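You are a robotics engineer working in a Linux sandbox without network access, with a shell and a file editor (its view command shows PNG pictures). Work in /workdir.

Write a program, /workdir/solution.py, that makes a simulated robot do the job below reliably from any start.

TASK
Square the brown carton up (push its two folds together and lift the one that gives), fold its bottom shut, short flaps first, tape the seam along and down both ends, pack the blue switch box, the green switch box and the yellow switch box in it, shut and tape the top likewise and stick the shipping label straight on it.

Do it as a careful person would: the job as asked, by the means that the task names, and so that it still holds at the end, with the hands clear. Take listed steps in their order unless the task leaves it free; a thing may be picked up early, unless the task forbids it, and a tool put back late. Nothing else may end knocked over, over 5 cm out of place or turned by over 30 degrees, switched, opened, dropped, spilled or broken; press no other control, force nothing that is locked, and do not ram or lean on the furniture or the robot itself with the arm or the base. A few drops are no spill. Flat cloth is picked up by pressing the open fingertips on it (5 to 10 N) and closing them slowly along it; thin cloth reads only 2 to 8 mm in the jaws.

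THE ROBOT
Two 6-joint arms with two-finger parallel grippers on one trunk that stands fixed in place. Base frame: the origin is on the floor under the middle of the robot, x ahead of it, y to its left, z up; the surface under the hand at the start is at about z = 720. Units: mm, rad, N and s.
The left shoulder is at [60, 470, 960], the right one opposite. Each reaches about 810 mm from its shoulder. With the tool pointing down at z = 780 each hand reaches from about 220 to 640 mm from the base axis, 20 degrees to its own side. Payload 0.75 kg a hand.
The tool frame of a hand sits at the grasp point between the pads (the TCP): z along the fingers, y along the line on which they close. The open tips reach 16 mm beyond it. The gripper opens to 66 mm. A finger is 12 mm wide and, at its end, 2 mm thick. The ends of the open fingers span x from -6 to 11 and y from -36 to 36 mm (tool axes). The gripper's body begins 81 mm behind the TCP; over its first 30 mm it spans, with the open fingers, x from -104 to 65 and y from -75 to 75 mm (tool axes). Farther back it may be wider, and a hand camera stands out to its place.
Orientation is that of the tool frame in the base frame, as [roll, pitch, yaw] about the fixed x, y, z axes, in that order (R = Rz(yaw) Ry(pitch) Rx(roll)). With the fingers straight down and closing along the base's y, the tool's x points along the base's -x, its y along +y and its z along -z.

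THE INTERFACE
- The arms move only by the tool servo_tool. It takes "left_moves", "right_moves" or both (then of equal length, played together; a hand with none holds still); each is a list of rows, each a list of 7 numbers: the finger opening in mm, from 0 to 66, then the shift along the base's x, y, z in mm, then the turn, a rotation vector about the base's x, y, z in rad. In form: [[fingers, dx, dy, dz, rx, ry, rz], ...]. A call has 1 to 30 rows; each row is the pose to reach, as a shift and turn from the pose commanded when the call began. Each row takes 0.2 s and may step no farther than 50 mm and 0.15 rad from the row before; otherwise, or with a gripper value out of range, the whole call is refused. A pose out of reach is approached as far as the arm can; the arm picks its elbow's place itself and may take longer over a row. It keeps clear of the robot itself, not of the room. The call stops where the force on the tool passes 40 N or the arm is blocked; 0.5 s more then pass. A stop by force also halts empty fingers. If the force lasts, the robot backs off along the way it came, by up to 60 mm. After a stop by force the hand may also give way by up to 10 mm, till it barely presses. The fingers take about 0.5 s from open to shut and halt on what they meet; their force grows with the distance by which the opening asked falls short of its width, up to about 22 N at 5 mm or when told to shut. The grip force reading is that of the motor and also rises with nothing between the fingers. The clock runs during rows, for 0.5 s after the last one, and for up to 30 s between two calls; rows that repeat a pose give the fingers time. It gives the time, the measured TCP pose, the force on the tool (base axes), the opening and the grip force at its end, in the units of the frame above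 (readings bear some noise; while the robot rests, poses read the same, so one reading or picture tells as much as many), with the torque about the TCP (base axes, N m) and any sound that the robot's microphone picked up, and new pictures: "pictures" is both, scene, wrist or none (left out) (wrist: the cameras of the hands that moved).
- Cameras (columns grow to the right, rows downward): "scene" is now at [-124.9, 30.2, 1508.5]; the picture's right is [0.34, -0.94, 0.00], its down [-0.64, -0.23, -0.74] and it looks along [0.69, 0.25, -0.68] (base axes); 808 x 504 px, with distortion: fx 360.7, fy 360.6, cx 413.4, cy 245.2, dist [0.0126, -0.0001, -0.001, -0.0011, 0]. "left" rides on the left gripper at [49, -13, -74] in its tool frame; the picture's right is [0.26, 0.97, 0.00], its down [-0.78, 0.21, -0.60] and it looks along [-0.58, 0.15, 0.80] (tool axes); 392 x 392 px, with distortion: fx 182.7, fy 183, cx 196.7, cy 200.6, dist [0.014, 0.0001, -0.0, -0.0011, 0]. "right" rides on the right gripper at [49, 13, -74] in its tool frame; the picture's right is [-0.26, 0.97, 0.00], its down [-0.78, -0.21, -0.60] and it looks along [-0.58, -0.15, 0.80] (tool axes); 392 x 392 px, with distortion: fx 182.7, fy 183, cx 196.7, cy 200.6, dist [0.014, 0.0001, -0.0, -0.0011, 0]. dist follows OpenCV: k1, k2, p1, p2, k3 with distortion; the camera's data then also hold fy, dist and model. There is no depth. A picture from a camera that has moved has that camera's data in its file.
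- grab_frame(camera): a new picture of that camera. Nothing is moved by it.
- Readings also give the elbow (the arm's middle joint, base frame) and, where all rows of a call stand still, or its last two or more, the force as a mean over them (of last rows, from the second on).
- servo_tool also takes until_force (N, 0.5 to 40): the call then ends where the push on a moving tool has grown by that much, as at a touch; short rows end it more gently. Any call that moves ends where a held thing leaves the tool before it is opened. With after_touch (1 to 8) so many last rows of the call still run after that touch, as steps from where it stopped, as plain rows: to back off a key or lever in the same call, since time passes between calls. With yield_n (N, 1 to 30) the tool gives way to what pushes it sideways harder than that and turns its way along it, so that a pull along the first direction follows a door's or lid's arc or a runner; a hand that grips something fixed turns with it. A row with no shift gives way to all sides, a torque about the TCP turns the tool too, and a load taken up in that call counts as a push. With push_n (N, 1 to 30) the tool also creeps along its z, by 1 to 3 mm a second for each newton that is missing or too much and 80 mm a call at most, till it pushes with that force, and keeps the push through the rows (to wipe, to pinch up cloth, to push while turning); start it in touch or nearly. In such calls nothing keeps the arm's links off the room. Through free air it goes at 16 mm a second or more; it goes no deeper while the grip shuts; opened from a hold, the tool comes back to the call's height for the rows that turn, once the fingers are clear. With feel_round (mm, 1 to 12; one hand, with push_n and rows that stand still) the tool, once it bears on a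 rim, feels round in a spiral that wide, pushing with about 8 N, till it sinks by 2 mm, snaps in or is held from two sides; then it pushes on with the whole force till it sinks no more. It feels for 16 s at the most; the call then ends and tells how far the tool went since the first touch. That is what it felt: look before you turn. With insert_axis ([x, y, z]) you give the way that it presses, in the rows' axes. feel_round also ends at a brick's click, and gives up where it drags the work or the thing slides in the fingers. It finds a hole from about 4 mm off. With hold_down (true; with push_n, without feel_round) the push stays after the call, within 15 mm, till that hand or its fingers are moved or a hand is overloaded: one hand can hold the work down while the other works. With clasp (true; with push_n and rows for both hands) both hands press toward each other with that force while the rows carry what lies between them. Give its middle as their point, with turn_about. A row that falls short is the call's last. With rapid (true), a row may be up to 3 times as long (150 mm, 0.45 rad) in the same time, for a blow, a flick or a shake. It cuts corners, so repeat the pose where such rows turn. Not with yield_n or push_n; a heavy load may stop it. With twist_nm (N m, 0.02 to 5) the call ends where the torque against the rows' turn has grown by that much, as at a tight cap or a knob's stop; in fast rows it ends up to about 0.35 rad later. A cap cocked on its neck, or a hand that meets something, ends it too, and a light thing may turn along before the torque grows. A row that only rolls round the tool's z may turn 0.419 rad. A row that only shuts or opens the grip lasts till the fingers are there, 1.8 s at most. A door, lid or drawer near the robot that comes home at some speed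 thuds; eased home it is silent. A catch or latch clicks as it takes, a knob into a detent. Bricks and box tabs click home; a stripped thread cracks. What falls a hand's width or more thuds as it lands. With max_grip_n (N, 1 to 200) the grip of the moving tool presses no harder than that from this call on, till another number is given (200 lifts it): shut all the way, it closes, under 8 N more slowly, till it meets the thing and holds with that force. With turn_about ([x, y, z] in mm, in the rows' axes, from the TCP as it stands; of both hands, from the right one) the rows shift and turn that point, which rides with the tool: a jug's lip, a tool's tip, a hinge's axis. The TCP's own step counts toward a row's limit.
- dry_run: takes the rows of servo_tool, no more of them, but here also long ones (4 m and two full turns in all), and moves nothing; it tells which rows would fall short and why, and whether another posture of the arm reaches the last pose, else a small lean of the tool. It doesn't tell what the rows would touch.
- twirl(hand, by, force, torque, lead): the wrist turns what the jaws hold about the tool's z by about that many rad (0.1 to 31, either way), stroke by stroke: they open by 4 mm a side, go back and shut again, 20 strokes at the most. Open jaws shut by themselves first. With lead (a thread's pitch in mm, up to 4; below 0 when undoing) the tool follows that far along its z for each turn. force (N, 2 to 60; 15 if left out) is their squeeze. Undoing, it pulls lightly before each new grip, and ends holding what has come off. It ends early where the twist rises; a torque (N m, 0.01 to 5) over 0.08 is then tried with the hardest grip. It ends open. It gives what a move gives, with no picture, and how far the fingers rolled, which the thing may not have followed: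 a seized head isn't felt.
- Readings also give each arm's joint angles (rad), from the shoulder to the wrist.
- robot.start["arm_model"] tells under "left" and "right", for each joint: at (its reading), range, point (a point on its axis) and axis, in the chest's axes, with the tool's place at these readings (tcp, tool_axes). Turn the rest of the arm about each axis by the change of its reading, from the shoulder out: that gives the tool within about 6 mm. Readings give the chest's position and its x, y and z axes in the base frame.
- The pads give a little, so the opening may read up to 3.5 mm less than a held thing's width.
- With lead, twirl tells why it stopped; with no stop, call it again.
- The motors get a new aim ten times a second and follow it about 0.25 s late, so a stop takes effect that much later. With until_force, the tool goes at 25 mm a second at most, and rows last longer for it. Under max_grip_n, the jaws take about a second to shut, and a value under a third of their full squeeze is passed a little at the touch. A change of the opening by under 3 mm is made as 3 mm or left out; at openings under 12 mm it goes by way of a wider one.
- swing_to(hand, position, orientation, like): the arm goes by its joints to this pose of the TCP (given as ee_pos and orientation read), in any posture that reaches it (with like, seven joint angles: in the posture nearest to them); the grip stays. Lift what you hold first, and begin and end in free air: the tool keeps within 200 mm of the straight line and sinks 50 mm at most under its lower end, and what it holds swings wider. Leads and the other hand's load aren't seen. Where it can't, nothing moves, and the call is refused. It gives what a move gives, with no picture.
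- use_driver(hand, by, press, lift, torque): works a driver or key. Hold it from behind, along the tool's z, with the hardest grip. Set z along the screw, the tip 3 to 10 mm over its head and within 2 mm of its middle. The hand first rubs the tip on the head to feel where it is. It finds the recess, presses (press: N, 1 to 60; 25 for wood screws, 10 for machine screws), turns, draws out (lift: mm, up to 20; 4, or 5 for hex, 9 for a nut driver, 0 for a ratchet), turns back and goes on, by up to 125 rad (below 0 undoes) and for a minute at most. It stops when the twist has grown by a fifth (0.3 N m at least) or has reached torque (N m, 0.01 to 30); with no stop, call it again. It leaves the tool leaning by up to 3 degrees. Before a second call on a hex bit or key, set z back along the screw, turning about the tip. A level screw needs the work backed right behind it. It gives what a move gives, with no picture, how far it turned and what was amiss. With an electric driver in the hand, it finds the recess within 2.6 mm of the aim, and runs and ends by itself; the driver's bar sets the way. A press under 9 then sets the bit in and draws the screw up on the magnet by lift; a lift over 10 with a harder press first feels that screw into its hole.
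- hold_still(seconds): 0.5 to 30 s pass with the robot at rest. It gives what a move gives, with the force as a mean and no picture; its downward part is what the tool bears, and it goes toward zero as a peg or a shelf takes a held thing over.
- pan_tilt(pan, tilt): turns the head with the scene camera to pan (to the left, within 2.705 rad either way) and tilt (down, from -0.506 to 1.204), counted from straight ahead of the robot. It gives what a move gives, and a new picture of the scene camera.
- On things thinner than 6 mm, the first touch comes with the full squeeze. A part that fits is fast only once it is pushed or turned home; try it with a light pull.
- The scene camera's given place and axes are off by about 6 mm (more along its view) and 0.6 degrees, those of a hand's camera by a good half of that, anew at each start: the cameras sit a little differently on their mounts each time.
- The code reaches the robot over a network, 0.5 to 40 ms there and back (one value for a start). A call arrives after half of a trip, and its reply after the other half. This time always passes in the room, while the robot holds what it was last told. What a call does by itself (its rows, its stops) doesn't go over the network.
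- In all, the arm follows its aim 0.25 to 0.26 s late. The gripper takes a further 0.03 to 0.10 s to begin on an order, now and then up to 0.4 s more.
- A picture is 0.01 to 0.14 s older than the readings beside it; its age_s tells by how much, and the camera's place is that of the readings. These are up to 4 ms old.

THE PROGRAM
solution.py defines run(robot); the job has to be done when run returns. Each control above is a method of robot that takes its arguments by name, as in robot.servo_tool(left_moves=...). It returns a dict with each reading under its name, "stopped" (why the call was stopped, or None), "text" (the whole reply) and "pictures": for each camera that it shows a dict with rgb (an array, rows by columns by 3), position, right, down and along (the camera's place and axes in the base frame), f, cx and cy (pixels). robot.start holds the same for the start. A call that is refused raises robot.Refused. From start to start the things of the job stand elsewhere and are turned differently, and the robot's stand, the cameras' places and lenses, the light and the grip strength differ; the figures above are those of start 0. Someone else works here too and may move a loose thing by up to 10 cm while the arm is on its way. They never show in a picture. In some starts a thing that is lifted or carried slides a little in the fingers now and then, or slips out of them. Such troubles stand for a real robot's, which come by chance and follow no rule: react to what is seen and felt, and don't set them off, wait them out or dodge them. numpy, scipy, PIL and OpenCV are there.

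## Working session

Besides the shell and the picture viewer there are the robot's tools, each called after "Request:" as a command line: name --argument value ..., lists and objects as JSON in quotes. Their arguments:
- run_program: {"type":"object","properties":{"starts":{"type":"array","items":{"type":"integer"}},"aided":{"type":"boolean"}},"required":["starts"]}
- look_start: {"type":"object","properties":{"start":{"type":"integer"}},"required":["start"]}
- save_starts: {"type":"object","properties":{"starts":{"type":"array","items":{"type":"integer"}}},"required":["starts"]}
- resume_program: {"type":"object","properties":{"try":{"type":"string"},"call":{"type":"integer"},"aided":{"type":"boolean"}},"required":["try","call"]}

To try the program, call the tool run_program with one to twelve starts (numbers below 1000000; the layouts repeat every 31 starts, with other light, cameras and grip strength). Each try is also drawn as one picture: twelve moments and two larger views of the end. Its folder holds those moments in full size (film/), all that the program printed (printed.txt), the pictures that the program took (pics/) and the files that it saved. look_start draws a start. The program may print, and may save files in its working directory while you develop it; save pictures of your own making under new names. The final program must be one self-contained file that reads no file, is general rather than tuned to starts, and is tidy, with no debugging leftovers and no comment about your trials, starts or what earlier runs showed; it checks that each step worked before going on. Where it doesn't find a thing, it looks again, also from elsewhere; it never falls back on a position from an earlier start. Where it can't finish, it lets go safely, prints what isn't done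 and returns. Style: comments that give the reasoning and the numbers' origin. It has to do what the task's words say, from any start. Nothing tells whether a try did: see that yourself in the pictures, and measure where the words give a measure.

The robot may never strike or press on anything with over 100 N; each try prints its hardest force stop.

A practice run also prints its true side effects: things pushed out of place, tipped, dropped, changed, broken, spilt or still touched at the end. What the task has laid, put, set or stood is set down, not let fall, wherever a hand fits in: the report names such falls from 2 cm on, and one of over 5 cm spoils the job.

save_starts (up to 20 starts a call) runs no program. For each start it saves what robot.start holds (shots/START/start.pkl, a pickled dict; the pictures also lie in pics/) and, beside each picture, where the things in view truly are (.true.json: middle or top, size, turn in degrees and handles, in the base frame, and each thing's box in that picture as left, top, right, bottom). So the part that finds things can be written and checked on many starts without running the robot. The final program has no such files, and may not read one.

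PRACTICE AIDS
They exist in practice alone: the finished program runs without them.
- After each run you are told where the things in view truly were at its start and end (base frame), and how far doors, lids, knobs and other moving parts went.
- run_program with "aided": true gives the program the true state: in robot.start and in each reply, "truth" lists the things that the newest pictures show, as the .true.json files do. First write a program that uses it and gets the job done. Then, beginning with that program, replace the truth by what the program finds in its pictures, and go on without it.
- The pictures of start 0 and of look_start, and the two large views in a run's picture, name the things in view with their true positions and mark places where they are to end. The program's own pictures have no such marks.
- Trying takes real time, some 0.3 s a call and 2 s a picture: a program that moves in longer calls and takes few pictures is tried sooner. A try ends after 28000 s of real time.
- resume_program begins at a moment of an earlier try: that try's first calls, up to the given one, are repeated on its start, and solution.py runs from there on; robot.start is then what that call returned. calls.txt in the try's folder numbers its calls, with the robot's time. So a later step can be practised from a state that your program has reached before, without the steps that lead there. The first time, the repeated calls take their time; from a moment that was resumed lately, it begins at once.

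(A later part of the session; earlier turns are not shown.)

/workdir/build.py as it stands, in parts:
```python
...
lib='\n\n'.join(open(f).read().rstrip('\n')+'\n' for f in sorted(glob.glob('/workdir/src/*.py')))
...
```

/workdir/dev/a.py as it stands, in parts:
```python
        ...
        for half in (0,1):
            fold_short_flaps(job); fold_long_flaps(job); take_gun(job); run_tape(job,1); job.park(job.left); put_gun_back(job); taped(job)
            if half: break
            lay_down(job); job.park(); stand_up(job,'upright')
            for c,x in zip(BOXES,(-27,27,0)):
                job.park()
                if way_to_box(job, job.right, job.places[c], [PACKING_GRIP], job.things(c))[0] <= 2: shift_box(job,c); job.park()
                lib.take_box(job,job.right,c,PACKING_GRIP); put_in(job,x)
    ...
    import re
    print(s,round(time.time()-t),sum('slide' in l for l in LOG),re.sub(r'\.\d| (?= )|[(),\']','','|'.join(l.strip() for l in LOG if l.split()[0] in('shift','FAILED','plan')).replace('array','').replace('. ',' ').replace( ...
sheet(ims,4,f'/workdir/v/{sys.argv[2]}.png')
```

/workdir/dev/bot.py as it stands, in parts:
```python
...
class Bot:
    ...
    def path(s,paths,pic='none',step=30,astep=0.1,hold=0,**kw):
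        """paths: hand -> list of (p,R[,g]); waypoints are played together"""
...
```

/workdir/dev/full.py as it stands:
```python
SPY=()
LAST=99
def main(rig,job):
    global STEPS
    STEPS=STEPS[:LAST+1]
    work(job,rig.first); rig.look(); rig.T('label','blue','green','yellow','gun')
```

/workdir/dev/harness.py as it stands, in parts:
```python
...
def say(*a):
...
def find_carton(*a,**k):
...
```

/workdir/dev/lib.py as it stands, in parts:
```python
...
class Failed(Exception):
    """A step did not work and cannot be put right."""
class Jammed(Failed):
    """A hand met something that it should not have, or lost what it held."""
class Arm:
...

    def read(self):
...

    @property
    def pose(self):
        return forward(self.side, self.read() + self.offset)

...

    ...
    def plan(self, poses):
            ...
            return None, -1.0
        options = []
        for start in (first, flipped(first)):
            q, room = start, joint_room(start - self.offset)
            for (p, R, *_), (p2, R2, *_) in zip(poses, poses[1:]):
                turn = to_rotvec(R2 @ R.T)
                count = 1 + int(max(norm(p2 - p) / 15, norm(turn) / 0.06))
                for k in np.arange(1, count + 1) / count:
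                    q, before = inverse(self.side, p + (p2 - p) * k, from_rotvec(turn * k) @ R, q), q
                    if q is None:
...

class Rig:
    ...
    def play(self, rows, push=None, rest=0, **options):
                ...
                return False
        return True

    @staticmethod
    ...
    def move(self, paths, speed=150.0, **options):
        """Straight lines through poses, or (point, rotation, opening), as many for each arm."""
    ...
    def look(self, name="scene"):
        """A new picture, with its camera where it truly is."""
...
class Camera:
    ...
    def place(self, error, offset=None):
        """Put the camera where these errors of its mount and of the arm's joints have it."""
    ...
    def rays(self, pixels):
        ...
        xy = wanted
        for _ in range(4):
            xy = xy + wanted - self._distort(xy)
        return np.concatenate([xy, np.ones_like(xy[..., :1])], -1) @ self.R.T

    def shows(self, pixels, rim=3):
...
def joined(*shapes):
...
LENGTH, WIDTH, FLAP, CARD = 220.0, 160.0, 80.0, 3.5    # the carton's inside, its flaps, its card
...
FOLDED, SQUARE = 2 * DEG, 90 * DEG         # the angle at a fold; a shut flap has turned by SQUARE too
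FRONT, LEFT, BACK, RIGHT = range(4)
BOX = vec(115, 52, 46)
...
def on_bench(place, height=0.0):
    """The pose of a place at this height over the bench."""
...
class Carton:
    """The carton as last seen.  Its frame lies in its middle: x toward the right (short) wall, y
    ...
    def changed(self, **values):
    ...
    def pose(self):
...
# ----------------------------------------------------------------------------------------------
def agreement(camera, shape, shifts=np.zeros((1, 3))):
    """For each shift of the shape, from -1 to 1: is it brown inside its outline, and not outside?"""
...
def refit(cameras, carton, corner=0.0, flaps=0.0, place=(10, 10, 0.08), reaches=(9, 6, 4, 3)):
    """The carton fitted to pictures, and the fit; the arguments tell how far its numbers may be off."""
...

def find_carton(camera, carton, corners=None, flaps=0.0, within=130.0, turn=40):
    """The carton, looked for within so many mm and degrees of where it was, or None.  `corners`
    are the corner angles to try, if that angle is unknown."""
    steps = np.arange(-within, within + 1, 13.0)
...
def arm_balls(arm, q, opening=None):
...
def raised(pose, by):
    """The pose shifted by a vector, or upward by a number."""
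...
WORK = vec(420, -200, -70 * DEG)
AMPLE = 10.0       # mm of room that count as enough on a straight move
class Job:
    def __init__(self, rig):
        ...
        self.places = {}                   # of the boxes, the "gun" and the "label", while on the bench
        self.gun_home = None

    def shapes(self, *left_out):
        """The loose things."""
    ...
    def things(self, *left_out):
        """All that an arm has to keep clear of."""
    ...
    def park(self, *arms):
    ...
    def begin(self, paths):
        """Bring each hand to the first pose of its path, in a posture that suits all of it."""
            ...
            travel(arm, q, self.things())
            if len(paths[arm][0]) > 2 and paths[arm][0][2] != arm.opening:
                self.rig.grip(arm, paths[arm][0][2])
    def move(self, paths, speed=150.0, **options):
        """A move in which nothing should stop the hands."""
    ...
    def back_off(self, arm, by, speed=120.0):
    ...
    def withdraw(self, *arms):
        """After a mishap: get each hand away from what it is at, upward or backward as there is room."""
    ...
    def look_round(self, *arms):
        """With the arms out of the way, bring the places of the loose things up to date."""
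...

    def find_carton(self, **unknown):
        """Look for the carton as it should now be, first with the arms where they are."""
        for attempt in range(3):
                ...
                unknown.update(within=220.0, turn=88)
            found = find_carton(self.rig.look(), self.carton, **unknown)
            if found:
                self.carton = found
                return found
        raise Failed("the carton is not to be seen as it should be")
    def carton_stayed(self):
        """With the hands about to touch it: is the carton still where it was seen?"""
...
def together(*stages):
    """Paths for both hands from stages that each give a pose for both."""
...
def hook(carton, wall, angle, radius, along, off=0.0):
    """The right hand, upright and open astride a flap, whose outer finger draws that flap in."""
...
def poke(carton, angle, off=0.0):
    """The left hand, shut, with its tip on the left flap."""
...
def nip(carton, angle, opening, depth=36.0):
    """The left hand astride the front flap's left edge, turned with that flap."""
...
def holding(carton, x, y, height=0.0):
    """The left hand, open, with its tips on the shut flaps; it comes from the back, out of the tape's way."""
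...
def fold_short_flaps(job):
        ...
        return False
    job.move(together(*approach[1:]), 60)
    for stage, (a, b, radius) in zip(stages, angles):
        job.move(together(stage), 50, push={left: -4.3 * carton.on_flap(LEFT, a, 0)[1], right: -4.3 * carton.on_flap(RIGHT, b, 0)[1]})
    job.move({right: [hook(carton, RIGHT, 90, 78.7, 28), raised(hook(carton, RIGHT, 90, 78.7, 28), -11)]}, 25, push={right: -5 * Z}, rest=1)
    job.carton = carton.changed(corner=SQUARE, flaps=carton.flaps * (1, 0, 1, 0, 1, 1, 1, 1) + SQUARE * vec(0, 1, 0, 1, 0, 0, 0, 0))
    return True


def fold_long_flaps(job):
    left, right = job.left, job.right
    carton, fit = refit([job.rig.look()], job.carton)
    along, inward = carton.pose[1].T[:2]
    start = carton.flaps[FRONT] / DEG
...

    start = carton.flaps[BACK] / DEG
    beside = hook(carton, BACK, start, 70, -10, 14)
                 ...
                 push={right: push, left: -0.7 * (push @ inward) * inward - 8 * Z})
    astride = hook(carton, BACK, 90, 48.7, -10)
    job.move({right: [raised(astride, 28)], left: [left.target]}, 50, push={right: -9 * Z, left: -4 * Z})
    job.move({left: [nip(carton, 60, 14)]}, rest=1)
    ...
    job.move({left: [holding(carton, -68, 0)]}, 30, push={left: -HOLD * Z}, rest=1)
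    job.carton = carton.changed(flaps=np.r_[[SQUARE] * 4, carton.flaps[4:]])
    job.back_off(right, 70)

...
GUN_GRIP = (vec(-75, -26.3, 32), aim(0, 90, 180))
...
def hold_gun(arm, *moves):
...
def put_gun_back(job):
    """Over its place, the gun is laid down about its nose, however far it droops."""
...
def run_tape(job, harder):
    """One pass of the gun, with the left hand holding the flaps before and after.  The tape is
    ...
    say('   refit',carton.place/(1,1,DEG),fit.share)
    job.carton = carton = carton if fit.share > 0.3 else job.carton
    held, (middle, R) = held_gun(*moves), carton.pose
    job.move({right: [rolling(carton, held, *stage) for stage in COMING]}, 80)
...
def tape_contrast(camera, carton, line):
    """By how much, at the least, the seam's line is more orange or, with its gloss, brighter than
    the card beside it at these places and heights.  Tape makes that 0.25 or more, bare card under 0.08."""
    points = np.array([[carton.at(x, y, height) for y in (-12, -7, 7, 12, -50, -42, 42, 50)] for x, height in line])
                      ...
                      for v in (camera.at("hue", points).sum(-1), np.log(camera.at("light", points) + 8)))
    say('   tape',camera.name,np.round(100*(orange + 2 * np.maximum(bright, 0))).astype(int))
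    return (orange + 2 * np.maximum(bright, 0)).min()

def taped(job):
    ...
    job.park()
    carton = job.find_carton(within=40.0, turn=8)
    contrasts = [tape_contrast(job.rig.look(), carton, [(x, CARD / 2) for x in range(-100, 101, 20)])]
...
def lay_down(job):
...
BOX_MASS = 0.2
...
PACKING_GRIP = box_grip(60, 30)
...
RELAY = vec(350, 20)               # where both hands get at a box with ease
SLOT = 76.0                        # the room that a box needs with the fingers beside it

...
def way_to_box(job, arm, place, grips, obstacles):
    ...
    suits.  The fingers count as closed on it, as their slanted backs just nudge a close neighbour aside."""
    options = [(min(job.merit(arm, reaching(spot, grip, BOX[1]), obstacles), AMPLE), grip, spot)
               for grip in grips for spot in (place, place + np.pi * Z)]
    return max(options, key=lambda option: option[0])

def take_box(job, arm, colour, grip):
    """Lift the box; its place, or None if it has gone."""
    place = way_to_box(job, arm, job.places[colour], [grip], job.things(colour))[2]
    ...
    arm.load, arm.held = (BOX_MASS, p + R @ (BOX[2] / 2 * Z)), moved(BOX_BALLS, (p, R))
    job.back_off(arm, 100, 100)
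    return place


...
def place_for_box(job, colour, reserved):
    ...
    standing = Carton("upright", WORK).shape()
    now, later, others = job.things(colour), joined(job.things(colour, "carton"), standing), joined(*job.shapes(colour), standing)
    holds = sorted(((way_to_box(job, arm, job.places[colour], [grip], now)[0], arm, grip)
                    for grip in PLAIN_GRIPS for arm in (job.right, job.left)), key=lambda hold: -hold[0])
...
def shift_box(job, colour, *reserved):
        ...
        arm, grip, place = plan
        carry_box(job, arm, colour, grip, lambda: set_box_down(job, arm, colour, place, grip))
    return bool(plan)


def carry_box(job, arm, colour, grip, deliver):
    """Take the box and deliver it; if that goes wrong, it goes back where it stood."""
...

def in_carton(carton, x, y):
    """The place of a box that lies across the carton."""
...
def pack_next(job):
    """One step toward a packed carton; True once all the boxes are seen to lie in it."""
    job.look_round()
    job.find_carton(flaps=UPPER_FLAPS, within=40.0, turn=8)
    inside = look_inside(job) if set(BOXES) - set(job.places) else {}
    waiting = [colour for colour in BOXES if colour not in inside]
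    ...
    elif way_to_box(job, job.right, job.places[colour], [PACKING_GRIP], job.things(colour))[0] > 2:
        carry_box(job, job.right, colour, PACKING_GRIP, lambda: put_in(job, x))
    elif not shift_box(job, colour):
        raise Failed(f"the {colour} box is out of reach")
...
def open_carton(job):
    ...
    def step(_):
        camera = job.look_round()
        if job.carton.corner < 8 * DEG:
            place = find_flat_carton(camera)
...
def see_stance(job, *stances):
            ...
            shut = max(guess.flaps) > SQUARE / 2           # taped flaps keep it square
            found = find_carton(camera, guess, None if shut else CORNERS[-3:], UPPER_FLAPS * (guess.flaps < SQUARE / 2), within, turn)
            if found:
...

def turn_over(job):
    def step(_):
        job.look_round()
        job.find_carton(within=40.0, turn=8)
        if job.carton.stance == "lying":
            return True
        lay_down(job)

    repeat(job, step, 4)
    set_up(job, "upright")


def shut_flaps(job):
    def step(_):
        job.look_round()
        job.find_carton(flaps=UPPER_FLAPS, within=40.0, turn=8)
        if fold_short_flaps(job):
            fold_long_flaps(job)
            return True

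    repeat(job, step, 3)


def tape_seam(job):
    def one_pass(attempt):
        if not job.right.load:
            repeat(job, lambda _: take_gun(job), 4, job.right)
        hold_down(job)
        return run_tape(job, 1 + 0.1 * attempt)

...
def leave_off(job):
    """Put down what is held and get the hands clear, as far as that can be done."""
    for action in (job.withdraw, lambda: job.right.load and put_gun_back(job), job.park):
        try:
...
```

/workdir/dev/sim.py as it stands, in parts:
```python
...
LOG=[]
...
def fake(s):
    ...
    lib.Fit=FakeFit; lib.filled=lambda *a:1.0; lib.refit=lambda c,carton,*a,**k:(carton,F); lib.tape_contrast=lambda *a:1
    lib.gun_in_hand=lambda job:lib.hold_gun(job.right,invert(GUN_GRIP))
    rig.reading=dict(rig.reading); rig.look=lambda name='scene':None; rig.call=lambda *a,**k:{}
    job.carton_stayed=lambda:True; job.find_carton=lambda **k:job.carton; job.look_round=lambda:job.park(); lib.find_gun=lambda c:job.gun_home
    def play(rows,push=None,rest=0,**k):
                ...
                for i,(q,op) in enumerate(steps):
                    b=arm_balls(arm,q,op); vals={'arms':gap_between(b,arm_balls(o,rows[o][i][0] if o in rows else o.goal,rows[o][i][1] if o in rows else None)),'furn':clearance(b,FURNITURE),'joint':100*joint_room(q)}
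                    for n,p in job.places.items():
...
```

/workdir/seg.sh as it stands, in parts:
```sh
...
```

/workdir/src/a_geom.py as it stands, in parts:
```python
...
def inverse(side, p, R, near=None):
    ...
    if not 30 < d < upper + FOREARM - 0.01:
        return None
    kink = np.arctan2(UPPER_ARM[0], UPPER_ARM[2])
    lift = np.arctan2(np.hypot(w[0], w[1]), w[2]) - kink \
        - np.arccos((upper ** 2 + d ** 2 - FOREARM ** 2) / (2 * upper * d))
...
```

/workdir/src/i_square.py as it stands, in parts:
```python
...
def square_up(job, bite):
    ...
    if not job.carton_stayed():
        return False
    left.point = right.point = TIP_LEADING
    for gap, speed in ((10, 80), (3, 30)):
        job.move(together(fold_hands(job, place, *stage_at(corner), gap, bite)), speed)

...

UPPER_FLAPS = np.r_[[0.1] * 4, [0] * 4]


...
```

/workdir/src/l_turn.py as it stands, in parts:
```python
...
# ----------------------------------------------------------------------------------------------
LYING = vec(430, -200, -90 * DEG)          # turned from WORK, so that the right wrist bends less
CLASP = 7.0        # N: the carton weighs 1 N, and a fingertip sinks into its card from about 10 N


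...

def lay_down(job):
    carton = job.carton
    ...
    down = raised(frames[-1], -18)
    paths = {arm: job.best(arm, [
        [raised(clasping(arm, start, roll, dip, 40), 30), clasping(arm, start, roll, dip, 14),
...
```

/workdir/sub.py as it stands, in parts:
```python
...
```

View /workdir/v/a.png

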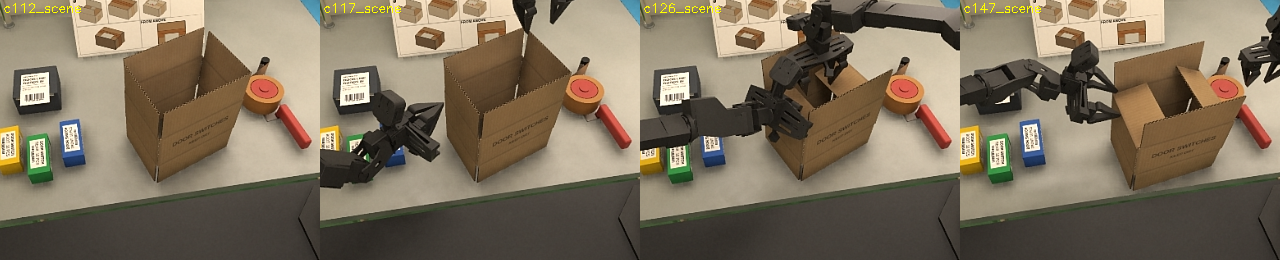

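```bash
cd /workdir; ./seg.sh 091_start48 416 452; for s in 34 43 48; do grep -A3 'STEP 7' runs/091_start$s/log.txt | tail -2; done; d=runs/091_start48; ls $d/c*_scene.png | sed 's/.*c\([0-9]*\)_.*/\1/' | tr '\n' ' '; sed -n '429,432p' $d/calls.txt | cut -c1-300
```

```text
#416 next.make_room R 438 -187 931 e -2 -0 -1 a0 F -0 1 -2 w66 | 
 T#418 90 b ? ? ? ? t ? ? 1 -0 @ ? y-69 t90 
 T#419 90 b ? ? ? ? t ? ? 1 -0 @ ? y-69 t90 
 found upright [ 408.5 -184.5 -68.5] corner 90 flaps [ 6. 3. -4. 1.] share 0.95
 T#421 90 b 90 90 90 ? t -5 0 1 -0 @ 414 -186 772 y-69 t90 
 inside blue [-83. 8. 27.]
 inside green [82. 9. 29.]
 T#424 90 b 90 90 ? 90 t -5 0 1 -0 @ 414 -186 772 y-69 t90 
 box yellow [345.7 123.4 39.9] 1.0
#425 y_box.take_box R 366 140 778 e -3 -2 -4 a1 F -2 -4 0 w66 | 
 T#426 90 b 90 90 ? 90 t -5 0 1 -0 @ 414 -186 772 y-69 t90 
 box yellow [345.4 123.6 40.4] 1.0
#427 y_box.take_box R 367 143 747 e -2 0 0 a0 F -4 -7 2 w66 | 
#428 y_box.take_box R 368 144 746 e -0 1 -1 a0 F -1 -2 3 w52 | 
#429 e_box.back_off R 362 132 769 e 0 0 0 a0 F 0 2 -1 w52 | stopped in row 5 (right hand): the arm was blocked; the commanded pose is now the measured
 TROUBLE a hand was stopped: stopped in row 5 (right hand): the arm was blocked; the commanded pose is now the measured one
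#430 epeat.withdraw R 349 115 750 e 0 0 0 a0 F -2 -4 -1 w52 | stopped in row 4 (right hand): the arm was blocked; the commanded pose is now the measur
#431 epeat.withdraw R 346 123 855 e 3 4 13 a1 F 1 1 -4 w52 | 
#432 epeat.withdraw R 335 118 909 e 4 7 19 a2 F 3 9 -3 w52 | 
 T#436 90 b ? ? ? ? t ? ? 1 -0 @ ? y-69 t90 
 T#437 90 b ? ? ? ? t ? ? 1 -0 @ ? y-69 t90 
 found upright [ 408.5 -184.6 -68.6] corner 90 flaps [ 6. 3. -4. 1.] share 0.95
#439 k_inside.begin R 407 -182 933 e -0 3 -0 a0 F -4 -2 0 w66 | 
 T#440 90 b 90 90 89 90 t -5 0 -0 -0 @ 412 -186 774 y-69 t91 
 inside blue [-83. 7. 26.]
 inside green [84. 11. 29.]
 T#442 90 b ? ? ? ? t ? ? -0 -0 @ ? y-69 t91 
 T#444 90 b 90 ? ? 90 t -5 0 -0 -0 @ 412 -186 774 y-69 t91 
 T#447 90 b ? ? ? ? t -5 0 -0 -0 @ 412 -186 774 y-69 t91 
 T#450 90 b 90 ? 89 90 t -5 0 -0 -0 @ 412 -186 774 y-69 t91 
 T#452 90 b ? ? ? ? t ? ? -0 -0 @ ? y-69 t91 
   T#410 91 b ? ? ? ? t ? ? 1 -0 @ ? y-69 t90 
     found upright [ 406.6 -182.8  -69. ] corner 90 flaps [ 9. 12.  0.  1.] share 0.87
   T#419 92 b ? ? ? ? t ? ? 1 1 @ ? y-70 t90 
     found upright [ 408.5 -183.8  -69.7] corner 90 flaps [ 9. 10. -3.  2.] share 0.86
   T#458 90 b ? ? ? ? t ? ? -0 -0 @ ? y-69 t91 
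     found upright [ 408.5 -186.4  -68.9] corner 90 flaps [ 6.  2. -4.  1.] share 0.92
004 005 040 043 044 045 059 064 072 077 099 100 103 111 112 113 118 127 147 157 201 202 214 227 271 272 281 282 287 299 300 301 305 312 313 314 325 331 332 338 344 345 364 365 384 385 398 404 405 411 418 419 436 437 442 452 453 457 458 462 471 496 497 498 499 500 501 502 503 513 429 799.1 s servo_tool
430 800.7 s servo_tool
431 802.6 s servo_tool
432 804.0 s servo_tool
```

```bash
cd /workdir; python3 build.py; cat dev/load.py | head -30; cd dev; python3 - <<'E'
from load import *
R={r['n']:r for r in recs('091_start48')} if isinstance(recs('091_start48'),list) else recs('091_start48')
for n in range(423,434): print(n,R[n]['what'],np.round(R[n]['reading']['right_joint angles'],2).tolist(),R[n]['reading']['right_elbow'],np.round(R[n]['reading']['right_ft_force']))
print(R[429]['text'][:900])
E
cd ..; d=runs/091_start48; python3 mont.py v/a.png 4 1 $d/c{202,272}_scene.png:280,120,600,380  runs/091_start43/c270_scene.png:280,120,600,380 2>&1 | tail -1; ls runs/091_start43/c2[4-7]*scene.png
```

```text
import sys,pickle,glob; sys.path.insert(0,'/workdir/dev')
from lib import *
np.set_printoptions(suppress=True,precision=1,linewidth=200)
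_c={}
import os
def rdir(run): return f'/workdir/runs/{run}' if os.path.isdir(f'/workdir/runs/{run}') else sorted(glob.glob(f'/workdir/runs/{run}*'))[0]
def recs(run):
    if run not in _c:
        o={}
        with open(rdir(run)+'/log.pkl','rb') as f:
            while True:
                try: r=pickle.load(f); o[r['n']]=r
                except EOFError: break
        _c[run]=o
    return _c[run]
def rig_at(run,n):
    d=rdir(run); r=recs(run)[n]
    class B: start=r['reading']
    rig=Rig(B); arms,rig.head,rig.mem=pickle.load(open(f'{d}/state_{n:03d}.pkl','rb'))
    for a,s in zip(rig.arms,arms): a.__dict__.update(s)
    rig.truth={t['name'].replace('brown carton','c').replace(' switch box',''):dict(t,n=n) for t in r.get('truth') or []}; rig.n=n
    return rig
def cam_at(run,n):
    d=rdir(run); r=recs(run)[n]; rig=rig_at(run,n); (c,p),=r['cams'].items()
    cam=Camera(dict(p,rgb=cv2.imread(f'{d}/c{n:03d}_{c}.png')[:,:,::-1].copy()),rig,c); cam.rig=rig; return cam
def ortho(cam,pose,us,vs,h,sc=3,grid=20):
    U,V=np.meshgrid(np.arange(us[0],us[1],1/sc),np.arange(vs[1],vs[0],-1/sc))
    px=cam.project(pose[0]+np.stack([U,V,np.full_like(U,h)],-1)@pose[1].T).astype(np.float32)
    im=cv2.remap(np.ascontiguousarray(cam.rgb[:,:,::-1]),px,None,cv2.INTER_CUBIC)
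    if grid:
423 servo_tool [1.17, 1.03, 0.0, 0.6, -0.25, 1.03, 0.59] [171.9, -205.1, 1064.1] [-2. -7.  1.]
424 grab_frame [1.17, 1.03, 0.0, 0.6, -0.25, 1.03, 0.59] [171.9, -205.1, 1064.1] [-2. -7.  1.]
425 servo_tool [1.17, 1.13, 0.0, 0.67, -0.28, 0.87, 0.64] [176.0, -196.9, 1033.9] [-2. -4.  0.]
426 grab_frame [1.17, 1.13, 0.0, 0.67, -0.28, 0.87, 0.64] [176.0, -196.9, 1033.9] [-2. -4.  0.]
427 servo_tool [1.17, 1.2, 0.0, 0.63, -0.28, 0.83, 0.65] [177.1, -192.0, 1011.9] [-4. -7.  2.]
428 servo_tool [1.17, 1.21, 0.0, 0.62, -0.28, 0.83, 0.65] [177.8, -191.9, 1011.1] [-1. -2.  3.]
429 servo_tool [1.17, 1.18, 0.0, 0.56, -0.24, 0.99, 0.58] [176.9, -194.0, 1017.9] [ 0.  2. -1.]
430 servo_tool [1.18, 1.15, 0.0, 0.68, -0.26, 0.98, 0.61] [173.8, -194.0, 1026.9] [-2. -4. -1.]
431 servo_tool [1.19, 0.96, 0.0, 0.72, -0.25, 1.05, 0.59] [165.0, -210.0, 1082.1] [ 1.  1. -4.]
432 servo_tool [1.2, 0.85, 0.0, 0.76, -0.25, 1.1, 0.59] [154.8, -222.8, 1112.9] [ 3.  9. -3.]
433 swing_to [1.2, 0.85, 0.0, 0.81, -0.24, 1.1, 0.59] [154.8, -222.8, 1112.9] [ 4. 10. -1.]
time_s: 799.1
left_ee_pos: [308.7, 555.5, 1083.5]
left_orientation: [-3.084, 0.23, -2.761]
left_ft_force: [1.0, 0.1, 1.6]
left_ft_torque: [-0.03, 0.03, -0.01]
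left_grip_width: 66.0
left_gripper_force: 0.1
left_joint angles: [-0.374, -0.468, 0.0, 1.96, 0.058, 1.419, -0.003]
left_elbow: [-16.1, 439.9, 1255.1]
right_ee_pos: [359.9, 134.9, 785.0]
right_orientation: [3.131, 0.457, -2.466]
right_ft_force: [0.4, 1.9, -1.2]
right_ft_torque: [0.01, 0.0, 0.01]
right_grip_width: 51.5
right_gripper_force: 33.0
right_joint angles: [1.169, 1.185, 0.0, 0.565, -0.241, 0.993, 0.583]
right_elbow: [176.9, -194.0, 1017.9]
right joints allow a turn about the tool's z of: [2.443, -3.665]
chest position: [-0.0, -0.0, 959.9]
chest axes: [[1.0, 0.0, 0.0], [0.0, 1.0, 0.0], [0.0, 0.0, 1.0]]
head pan, tilt: [-0.148, 0.899]
stops so far: 1
stopped in row 5 (right hand): the arm was blocked; the commanded pose is now
missing runs/091_start43/c270_scene.png
runs/091_start43/c262_scene.png
runs/091_start43/c263_scene.png
runs/091_start43/c272_scene.png
runs/091_start43/c273_scene.png
runs/091_start43/c279_scene.png
```

```bash
cd /workdir/dev; python3 - <<'E'
from load import *
import os
rows=[]
for d in sorted(glob.glob('/workdir/runs/0[5-9]*')):
    if not os.path.exists(d+'/log.pkl'): continue
    R=recs(os.path.basename(d))
    for n,r in R.items():
        if n-1 in R and r['what']=='servo_tool':
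            for side in SIDE:
                a,b=(np.delete(x['reading'][side+'_joint angles'],2) for x in (R[n-1],r))
                if a[1]-b[1]>0.02 or (r['stopped'] and side in r['stopped']):
                    p,Rm,pts,ax=chain(side,a); h=lambda v:norm((v-pts[0])[:2])
                    w=r['reading'][side+'_grip_width']; g=r['reading'][side+'_gripper_force']
                    m=0.42 if 15<w<30 and g>15 else 0.2 if w>40 and g>15 else 0
                    T=(0.79*.7*h(pts[2])+0.73*h(.4*pts[2]+.6*pts[3])+0.62*h(pts[3]+Rm[:,2]*90)+m*h(p))*9.81e-3
                    rows.append((round(T,1),side[0],m,round(a[1],2),round(b[1],2),round(h(p)),os.path.basename(d),n,r['where'][-16:],'STOP' if r['stopped'] else '',round(r['reading']['time_s']-R[n-1]['reading']['time_s'],1)))
rows.sort(reverse=True)
for r in rows[:22]: print(*r)
print([r[:5] for r in rows if r[3]>1.1][:20])
E
cd ..;  d=runs/091_start48; python3 mont.py v/a.png 4 1 $d/c{202,272}_scene.png:280,120,600,380  runs/091_start43/c263_scene.png:280,120,600,380
```

```text
10.2 r 0.2 1.21 1.18 686 091_start48 429 ake_box.back_off STOP 1.7
10.2 r 0.2 1.18 1.15 675 091_start48 430 repeat.withdraw STOP 1.6
10.0 r 0.42 0.87 0.84 602 091_start34 479 run_tape.roll  1.1
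10.0 r 0.2 1.15 0.96 655 091_start48 431 repeat.withdraw  1.9
9.9 r 0.42 0.84 0.82 602 091_start43 487 run_tape.roll  1.3
9.9 r 0.42 0.84 0.8 595 091_start34 481 run_tape.roll  1.5
9.8 r 0.42 0.83 0.79 591 082_start22 533 run_tape.roll  1.6
9.8 r 0.42 0.82 0.79 595 091_start43 489 run_tape.roll  1.7
9.8 r 0.2 1.13 0.99 616 078_start12 66 ake_box.back_off  1.7
9.8 r 0.2 1.13 0.98 614 091_start43 66 ake_box.back_off  1.8
9.8 r 0.2 0.96 0.85 660 091_start48 432 repeat.withdraw  1.4
9.7 r 0.42 0.83 0.79 588 082_start22 477 run_tape.roll  1.6
9.7 r 0.42 0.82 0.79 588 072_start1 453 tape.roll  1.4
9.7 r 0.42 0.77 0.42 592 091_start34 220 ne_pass.run_tape  3.2
9.7 r 0.42 0.76 0.41 591 091_start43 247 ne_pass.run_tape  3.3
9.7 r 0.2 0.99 0.44 617 078_start12 67 begin.travel  1.7
9.7 r 0.2 0.98 0.27 616 091_start43 67 begin.travel  3.9
9.6 r 0.42 0.8 0.57 582 091_start34 483 ne_pass.run_tape  2.7
9.6 r 0.42 0.79 0.76 581 072_start1 455 tape.roll  1.4
9.6 r 0.42 0.76 0.4 584 061_start1 162 tape  3.2
9.6 r 0.42 0.75 0.4 585 064_start1 146 tape  3.1
9.6 r 0.42 0.57 0.24 605 091_start34 488 begin.travel  7.2
[(10.2, 'r', 0.2, np.float64(1.21), np.float64(1.18)), (10.2, 'r', 0.2, np.float64(1.18), np.float64(1.15)), (10.0, 'r', 0.2, np.float64(1.15), np.float64(0.96)), (9.8, 'r', 0.2, np.float64(1.13), np.float64(0.99)), (9.8, 'r', 0.2, np.float64(1.13), np.float64(0.98)), (8.7, 'l', 0, np.float64(1.13), np.float64(1.03)), (8.7, 'l', 0, np.float64(1.13), np.float64(1.03)), (8.7, 'l', 0, np.float64(1.13), np.float64(0.98)), (8.7, 'l', 0, np.float64(1.12), np.float64(0.94)), (8.7, 'l', 0, np.float64(1.11), np.float64(0.94)), (8.7, 'l', 0, np.float64(1.11), np.float64(0.93)), (8.7, 'l', 0, np.float64(1.11), np.float64(0.92)), (8.6, 'l', 0, np.float64(1.12), np.float64(1.03)), (8.6, 'l',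 0, np.float64(1.11), np.float64(0.92)), (8.5, 'l', 0, np.float64(1.11), np.float64(1.09))]
```

View /workdir/v/a.png

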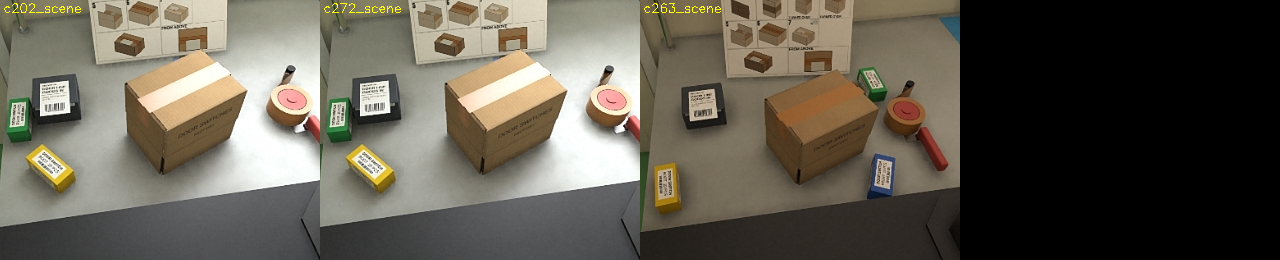

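```bash
cd /workdir; python3 - <<'E'
from sub import *
# tape check
sub('k_tape','''    say('   tape',camera.name,np.round(100*(orange + 2 * np.maximum(bright, 0))).astype(int))
    return (orange + 2 * np.maximum(bright, 0)).min()''','''    contrast = np.abs(orange) + 2 * np.maximum(bright, 0)
    say('   tape',camera.name,np.round(100*contrast).astype(int))
    return contrast.min()''')
sub('k_tape','''is more orange or, with its gloss, brighter than
    the card beside it at these places and heights.''','''is more orange or, with its gloss, whiter and brighter
    than the card beside it at these places and heights.''')
sub('k_tape','''    job.carton = carton = carton if fit.share > 0.3 else job.carton
''','''    if fit.share < 0.3:                    # it has been pushed away, or its flaps have come up
        put_gun_back(job)
        job.withdraw(left)
        shut_flaps(job)
        return False
    job.carton = carton
''')
# boxes
sub('h_job','''        self.gun_home = None
''','''        self.gun_home = None
        self.carried = None                # (arm, colour, where it stood, grip) of the last box taken
''')
sub('h_job','''            if len(paths[arm][0]) > 2 and paths[arm][0][2] != arm.opening:''','''            if len(paths[arm][0]) > 2 and paths[arm][0][2] != arm.opening and not arm.load:''')
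sub('m_pack','''    options = [(min(job.merit(arm, reaching(spot, grip, BOX[1]), obstacles), AMPLE), grip, spot)
               for grip in grips for spot in (place, place + np.pi * Z)]
    return max(options, key=lambda option: option[0])''','''    options = []
    for grip, spot in itertools.product(grips, (place, place + np.pi * Z)):
        path = reaching(spot, grip, BOX[1])
        merit = min(job.merit(arm, path, obstacles), AMPLE)
        if merit > -np.inf:
            merit = min(merit, 250 * (STRETCHED - inverse(arm.side, *path[-1][:2])[1]))
        options.append((merit, grip, spot))
    return max(options, key=lambda option: option[0])''')
sub('m_pack','''SLOT = 76.0 ''','''STRETCHED = 1.14                   # rad at the shoulder; leaning out farther, its motor cannot lift a box
SLOT = 76.0 ''')
sub('m_pack','"""Lift the box; its place, or None if it has gone."""','"""Lift the box; False if it has gone."""')
sub('m_pack','''        return None
    del job.places[colour]
''','''        return False
    del job.places[colour]
    job.carried = (arm, colour, place, grip)
''')
sub('m_pack','''    job.back_off(arm, 100, 100)
    return place
''','''    job.back_off(arm, 100, 100)
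    return True
''')
sub('m_pack','''        carry_box(job, arm, colour, grip, lambda: set_box_down(job, arm, colour, place, grip))
''','''        if take_box(job, arm, colour, grip):
            set_box_down(job, arm, colour, place, grip)
''')
cut('m_pack','def carry_box','def in_carton','''def empty_hands(job):
    """What a mishap has left in a hand goes back where it stood."""
    for arm in job.rig.arms:
        if arm.load and arm.load[0] == BOX_MASS:
            set_box_down(job, *job.carried)
        elif arm.load:
            put_gun_back(job)


''')
sub('m_pack','''        carry_box(job, job.right, colour, PACKING_GRIP, lambda: put_in(job, x))
''','''        if take_box(job, job.right, colour, PACKING_GRIP):
            put_in(job, x)
''')
sub('m_pack','''    job.look_round()
    job.find_carton(flaps=UPPER_FLAPS, within=40.0, turn=8)
    inside =''','''    empty_hands(job)
    if not carton_at_work(job):
        return False
    inside =''')
sub('p_run','''        camera = job.look_round()
        if job.carton.corner < 8''','''        empty_hands(job)
        camera = job.look_round()
        if job.carton.corner < 8''')
sub('p_run','lambda: job.right.load and put_gun_back(job)','lambda: empty_hands(job)')
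# flaps
sub('i_square','''UPPER_FLAPS = np.r_[[0.1] * 4, [0] * 4]
''','')
sub('e_find','''def agreement(''','''# How far the upper flaps may be off.  The front one shows only against the carton itself, so it is left out.
UPPER_FLAPS = np.r_[0, [0.1] * 3, [0] * 4]


def agreement(''')
sub('h_job','''    def find_carton(self, **unknown):
        """Look for the carton as it should now be, first with the arms where they are."""''','''    def find_carton(self, *others, **unknown):
        """Look for the carton as it should now be, or as it may also be; first with the arms where they are."""''')
sub('h_job','''            found = find_carton(self.rig.look(), self.carton, **unknown)
            if found:
                self.carton = found
                return found''','''            camera = self.rig.look()
            found = list(filter(None, (find_carton(camera, guess, **unknown) for guess in (self.carton, *others))))
            if found:
                self.carton = max(found, key=lambda carton: carton.share)
                return self.carton''')
sub('e_find','''def find_carton(camera, carton, corners=None, flaps=0.0, within=130.0, turn=40):
    """The carton, looked for within so many mm and degrees of where it was, or None.  `corners`
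    are the corner angles to try, if that angle is unknown."""''','''def find_carton(camera, carton, corners=None, within=40.0, turn=8):
    """The carton, looked for within so many mm and degrees of where it was, or None.  `corners`
    are the corner angles to try, if that angle is unknown."""
    flaps = UPPER_FLAPS * (carton.flaps < 80 * DEG) * (carton.corner > 60 * DEG)''')
sub('p_run','''None if shut else CORNERS[-3:], UPPER_FLAPS * (guess.flaps < SQUARE / 2), within, turn)''','''None if shut else CORNERS[-3:], within, turn)''')
sub('k_tape','job.find_carton(within=40.0, turn=8)','job.find_carton()')
sub('n_label','job.find_carton(within=40.0, turn=8)','job.find_carton()')
cut('p_run','def turn_over','def tape_seam','''def turn_over(job):
    def step(_):
        job.look_round()
        if job.find_carton(LAID_DOWN, Carton("inverted", WORK, upper=[SQUARE] * 4)).stance == "lying":
            return True
        move_carton(job, LAID_DOWN)

    repeat(job, step, 4)
    set_up(job, "upright")


def shut_flaps(job):
    def step(_):
        if not carton_at_work(job):
            return False
        if job.carton.flaps[FRONT] > 80 * DEG:         # tape holds them already
            return True
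        if job.carton.flaps[FRONT] < 20 * DEG and not fold_short_flaps(job):
            return False
        fold_long_flaps(job)
        job.park(job.right)
        if not job.carton_stayed():
            raise Jammed("the flaps are not shut")
        return True

    repeat(job, step, 6)


''')
sub('d_things','''    @property
    def foot(self):''','''    def with_upper(self, *angles):
        return self.changed(flaps=np.r_[angles, self.flaps[4:]])

    def let_go(self):
        """Folded flaps spring back by about half, unless a long one keeps the short ones down."""
        front, left, back, right = self.flaps[:4]
        short = SQUARE if front > 30 * DEG else 62 * DEG
        front, back = (angle / 2 if angle > 50 * DEG else angle for angle in (front, back))
        return self.with_upper(front, min(left, short), back, min(right, short))

    @property
    def foot(self):''')
sub('j_shut','''    job.carton = carton.changed(corner=SQUARE, flaps=carton.flaps * (1, 0, 1, 0, 1, 1, 1, 1) + SQUARE * vec(0, 1, 0, 1, 0, 0, 0, 0))
    return True
''','''    return True
''')
sub('j_shut','''    job.move(together(*approach[1:]), 60)
''','''    job.move(together(*approach[1:]), 60)
    job.carton = carton.changed(corner=SQUARE).with_upper(carton.flaps[FRONT], SQUARE, carton.flaps[BACK], SQUARE)
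''')
cut('j_shut','''    carton, fit = refit([job.rig.look()], job.carton)
''','''    start = carton.flaps[BACK] / DEG''','''    carton = refit([job.rig.look()], job.carton)[0]
    along, inward = carton.pose[1].T[:2]
    start, aside = carton.flaps[FRONT] / DEG - 2, raised(poke(carton, 90), 45 * Z - 80 * along)
    if start < 18:
        job.move({left: [raised(left.target, 15 * Z - 20 * along), aside]}, 120)
    else:                                  # a second go: the front flap keeps the short ones down
        job.begin({left: [aside, nip(carton, start, 36, -25), nip(carton, 60, 0), holding(carton, -68, 0)],
                   right: [raised(hook(carton, BACK, 0, 70, -10), 45), hook(carton, BACK, 90, 48.7, -10)]})
    for start in start + vec(0, -18, 18):  # the fingers feel for the flap
        job.move({left: [nip(carton, start, 36, -25), nip(carton, start, 36)]}, 120)
        job.rig.grip(left, 0, rest=2)
        if left.width > 0.8:
            break
        job.move({left: [nip(carton, start, 0, -25)]}, 120)
    else:
        raise Jammed("the fingers missed the front flap")
    job.carton = carton.with_upper(60 * DEG, *carton.flaps[1:4])
    for a, newtons in ((20, 3), (40, 5), (60, 8)):
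        if a > start:
            job.move({left: [nip(carton, a, 0)]}, 60, push={left: -newtons * Z})

''')
sub('j_shut','''    job.carton = carton.changed(flaps=np.r_[[SQUARE] * 4, carton.flaps[4:]])
''','')
sub('j_shut','''    astride = hook(carton, BACK, 90, 48.7, -10)
''','''    astride, job.carton = hook(carton, BACK, 90, 48.7, -10), carton.with_upper(*[SQUARE] * 4)
''')
cut('l_turn','def lay_down','''    paths = {arm: job.best''','''def move_carton(job, goal):
    """Clasp the standing carton, and lay it on its back or else slide it, to be as the goal is."""
    carton, tilt = job.carton, SQUARE * (goal.stance == "lying")
    start, frames, lift = carton.pose, [], 18 * np.sin(tilt)       # of the back flap's edge, its lowest, over the bench
    for k in np.linspace(0, 1, 7):
        height = lift + carton.foot * np.cos(k * tilt) + (WIDTH / 2 + CARD) * np.sin(k * tilt)
        frames.append(compose(on_bench(carton.place + k * (goal.place - carton.place), height), (np.zeros(3), rot_x(-k * tilt))))
    down = raised(frames[-1], -lift)
''')
sub('l_turn','''LYING = vec(430, -200, -90 * DEG)          # turned from WORK, so that the right wrist bends less
''','''LYING = vec(430, -200, -90 * DEG)          # turned from WORK, so that the right wrist bends less
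LAID_DOWN = Carton("upright", LYING).changed(stance="lying")
''')
open('src/l_turn.py','a').write('''

def carton_at_work(job):
    """Look at the standing carton.  True if it is where the hands reach all of it; else it is slid there."""
    job.look_round()
    sprung = job.carton.let_go()
    if job.carton.flaps[:4].min() < 80 * DEG:      # else tape may hold its flaps
        job.carton = sprung
    carton = job.find_carton(*[sprung] * (sprung is not job.carton))
    if norm(carton.place[:2] - WORK[:2]) < 35 and abs(carton.place[2] - WORK[2]) < 10 * DEG:
        return True
    move_carton(job, carton.changed(place=WORK))
    return False
''')
E
grep -n 'find_carton(' src/*.py | cut -c1-170; sed -n '/^def hoist_hand/,+1p' src/i_square.py; grep -n -B4 '^def hoist_hand' src/i_square.py
```

```text
src/e_find.py:164:def find_carton(camera, carton, corners=None, within=40.0, turn=8):
src/h_job.py:124:    def find_carton(self, *others, **unknown):
src/h_job.py:132:            found = list(filter(None, (find_carton(camera, guess, **unknown) for guess in (self.carton, *others))))
src/i_square.py:81:    job.find_carton(corners=CORNERS, within=80.0, turn=16)
src/k_tape.py:238:    carton = job.find_carton()
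src/l_turn.py:55:    carton = job.find_carton(*[sprung] * (sprung is not job.carton))
src/n_label.py:55:    left, right, carton = job.left, job.right, job.find_carton()
src/p_run.py:40:            job.find_carton(corners=CORNERS, within=80.0, turn=16)
src/p_run.py:53:            found = find_carton(camera, guess, None if shut else CORNERS[-3:], within, turn)
src/p_run.py:73:        if job.find_carton(LAID_DOWN, Carton("inverted", WORK, upper=[SQUARE] * 4)).stance == "lying":
def hoist_hand(carton, edge, turn, bend, lift, roll):
    """The hand that pinches the back wall's free flap, bent outward by `bend`, with the carton
83-
84-
85-
86-
87:def hoist_hand(carton, edge, turn, bend, lift, roll):
```

```bash
cd /workdir; python3 - <<'E'
from sub import *
cut('l_turn','''    sprung = job.carton.let_go()''','''    if norm(carton.place[:2] - WORK''','''    held, job.carton = job.carton, job.carton.sprung()
    carton = job.find_carton(held) if held.flaps[:4].min() > 80 * DEG else job.find_carton()       # tape may hold shut flaps
''')
sub('d_things','def let_go(self):\n        """Folded flaps spring','def sprung(self):\n        """Let go, folded flaps spring')
import re
s=open('src/i_square.py').read(); s=re.sub(r'\n{4,}','\n\n\n',s); open('src/i_square.py','w').write(s)
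s=open('dev/a.py').read().replace('lay_down(job)','move_carton(job,LAID_DOWN)').replace('fold_long_flaps(job); take_gun','fold_long_flaps(job); job.park(job.right); take_gun').replace("'|'.join(l.strip() for l in LOG if l.split()[0] in('shift','FAILED','plan'))","'|'.join(l.strip() for l in LOG if l.split()[0] in('shift','FAILED'))")
s=s.replace("if way_to_box(job, job.right, job.places[c], [PACKING_GRIP], job.things(c))[0] <= 2: shift_box(job,c); job.park()","for _ in range(4):\n                    if way_to_box(job, job.right, job.places[c], [PACKING_GRIP], job.things(c))[0] > 2: break\n                    if not shift_box(job,c): raise Failed('noplace '+c)\n                    job.park()")
open('dev/a.py','w').write(s)
s=open('dev/sim.py').read().replace("lib.gun_in_hand=lambda job:lib.hold_gun(job.right,invert(GUN_GRIP))","lib.gun_in_hand=lambda job,*a:(lib.hold_gun(job.right),np.zeros(4))[1]").replace("job.find_carton=lambda **k","job.find_carton=lambda *a,**k").replace("b=arm_balls(arm,q,op);","held=arm.held; arm.held=held[:10] if len(held)==30 else held; b=arm_balls(arm,q,op); arm.held=held;")
open('dev/sim.py','w').write(s)
E
cat > simall.sh <<'E'
cd /workdir; python3 build.py; (python3 dev/a.py "${1:-range(0,16)}" b > /tmp/o1 2>&1 & python3 dev/a.py "${2:-range(16,31)}" c > /tmp/o2 2>&1; wait); cat /tmp/o1 /tmp/o2 | sed 's/run_tape.[rl].arms:[-0-9]* *//g;s/run_tape.r.furn:-[0-4] *//;s/shift //g;s/set_box_down.r.furn:[-0-9]* *//;s/\(blue\|green\|yellow\) \[[-0-9 .]*\] */\1>/g;s/right/R/g;s/left/L/g;s/  */ /g' | grep -v '^ *$'
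E
time bash simall.sh
```

```text
0 19 1 blue>R [ 620 -300 76]|green>L [340 20 240]|yellow>L [340 20 60] 
1 15 1 blue>L [340 20 60]|green>L [340 20 60]|yellow>L [340 20 60] 
2 22 1 blue>R [ 620 -300 76]|green>L [340 20 60]|yellow>L [340 20 60] 
 take_box.l.yellow:1
3 22 1 blue>R [ 620 -300 76]|yellow>L [340 20 60] 
4 27 1 blue>L [320 140 246]|blue>L [340 20 60]|green>L [340 20 60]|yellow>L [340 20 60] 
 take_box.l.green:-1 set_box_down.l.green:-0 
5 29 2 blue>R [ 620 -300 76]|green>L [340 20 60]|yellow>L [340 20 60] 
6 18 1 blue>R [ 620 -300 76]|green>L [340 20 60]|yellow>L [340 20 60] 
7 23 2 blue>R [ 620 -320 75.]|yellow>L [340 20 60] 
8 16 1 blue>R [ 620 -300 76]|green>L [340 20 60]|yellow>L [340 20 60] 
9 14 1 blue>R [ 620 -300 76]|green>L [340 20 60]|yellow>L [340 20 60] 
10 24 1 blue>L [320 120 36]|blue>L [340 20 60]|green>L [340 20 60]|yellow>L [340 20 60] 
11 22 2 blue>R [ 620 -320 75.]|green>L [340 20 60]|yellow>L [340 20 60] 
12 21 1 blue>R [ 320 -440 -23]|green>R [ 620 -440 3]|yellow>L [340 20 60] 
 take_box.r.furn:-15 
13 14 1 blue>L [340 0 29]|green>L [340 20 60]|yellow>L [340 20 60] 
14 14 1 blue>R [ 620 -300 76]|green>L [340 20 60]|yellow>L [340 20 60] 
15 15 1 blue>R [ 620 -300 76]|green>L [340 20 60]|yellow>L [340 20 60] 
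16 19 2 blue>R [ 320 -360 82]|green>L [340 20 60]|yellow>L [340 20 60] 
17 18 1 blue>R [ 620 -300 76]|green>L [360 20 28]|yellow>L [340 20 60] 
 take_box.l.label:1
18 19 1 green>L [340 20 60]|yellow>L [340 20 60] 
19 26 2 blue>R [ 620 -300 76]|green>R [340 20 60]|yellow>L [340 20 60] 
20 20 1 blue>L [340 20 60]|green>L [340 20 60]|yellow>L [340 20 60] 
21 22 1 blue>L [340 20 60]|green>L [340 20 60]|yellow>L [340 20 60] 
22 13 0 blue>L [340 20 60]|green>L [340 20 60]|yellow>L [340 20 60] 
 take_box.l.furn:1
23 29 3 blue>R [ 620 -380 279]|green>L [340 20 60]|yellow>L [340 20 60] 
 move_carton.l.furn:-0
24 17 1 blue>R [ 620 -300 76]|green>L [340 20 30]|yellow>L [340 20 60] 
 take_box.l.yellow:-4
25 13 1 blue>L [340 20 60]|green>L [340 20 240]|yellow>L [340 20 60] 
26 17 1 blue>L [500 140 -5]|blue>L [340 20 240]|green>L [340 20 60]|yellow>L [340 20 60] 
 set_box_down.l.yellow:-3 
27 17 1 blue>R [ 620 -300 76]|green>L [340 20 30]|yellow>L [340 20 60] 
28 17 1 blue>R [ 620 -300 76]|green>L [340 20 60]|yellow>L [340 20 60] 
 move_carton.l.furn:-0
29 21 2 blue>R [ 620 -360 41]|green>L [340 20 60]|yellow>L [340 20 60] 
 take_box.r.furn:-7 take_box.r.green:2 
30 19 1 blue>L [340 20 240]|green>L [340 20 60]|yellow>L [340 20 60] 
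real	5m14.191s
user	9m56.073s
sys	0m0.579s
```

```bash
cd /workdir; python3 - <<'E'
from sub import *
sub('m_pack','''    now, later, others = job.things(colour), joined(job.things(colour, "carton"), standing), joined(*job.shapes(colour), standing)
''','''    now, later = job.things(colour), joined(job.things(colour, "carton"), standing)
    others = joined(job.things(colour, "bench"), standing)
''')
E
time bash simall.sh "(0,3,5,7,12,17)" "(19,23,28,29,11,24)"
```

```text
0 16 1 blue>R [ 600 -360 71]|green>L [340 20 240]|yellow>L [340 20 60] 
3 16 1 blue>R [ 600 -360 71]|yellow>L [340 20 60] 
5 22 2 blue>R [ 600 -360 71]|green>L [340 20 60]|yellow>L [340 20 60] 
7 29 2 blue>R [ 600 -380 69]|yellow>L [340 20 60] 
12 27 1 blue>R [ 320 -440 -23]|green>R [ 600 -460 -58]|yellow>L [340 20 60] 
17 16 1 blue>R [ 600 -360 71]|green>L [360 20 28]|yellow>L [340 20 60] 
 take_box.l.label:1
19 18 2 blue>R [ 600 -400 97]|green>R [340 20 60]|yellow>L [340 20 60] 
23 32 3 blue>L [480 200 -2]|blue>L [340 20 0]|green>L [340 20 60]|yellow>L [340 20 60] 
 set_box_down.l.label:1 move_carton.l.furn:-0
28 22 1 blue>R [ 600 -380 69]|green>L [340 20 60]|yellow>L [340 20 60] 
 move_carton.l.furn:-0
29 25 1 blue>R [ 580 -400 37]|green>L [340 20 60]|yellow>L [340 20 60] 
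 take_box.r.green:2 
11 23 2 blue>R [ 340 -460 -28.]|green>L [340 20 60]|yellow>L [340 20 60] 
24 16 1 blue>R [ 600 -360 71]|green>L [340 20 30]|yellow>L [340 20 60] 
 take_box.l.yellow:-4
real	2m16.380s
user	4m21.395s
sys	0m0.393s
```

```bash
cd /workdir; python3 build.py dev/full.py; df -h . | tail -1
```

```text
/dev/vda        252G  4.7G   77G   6% /
```

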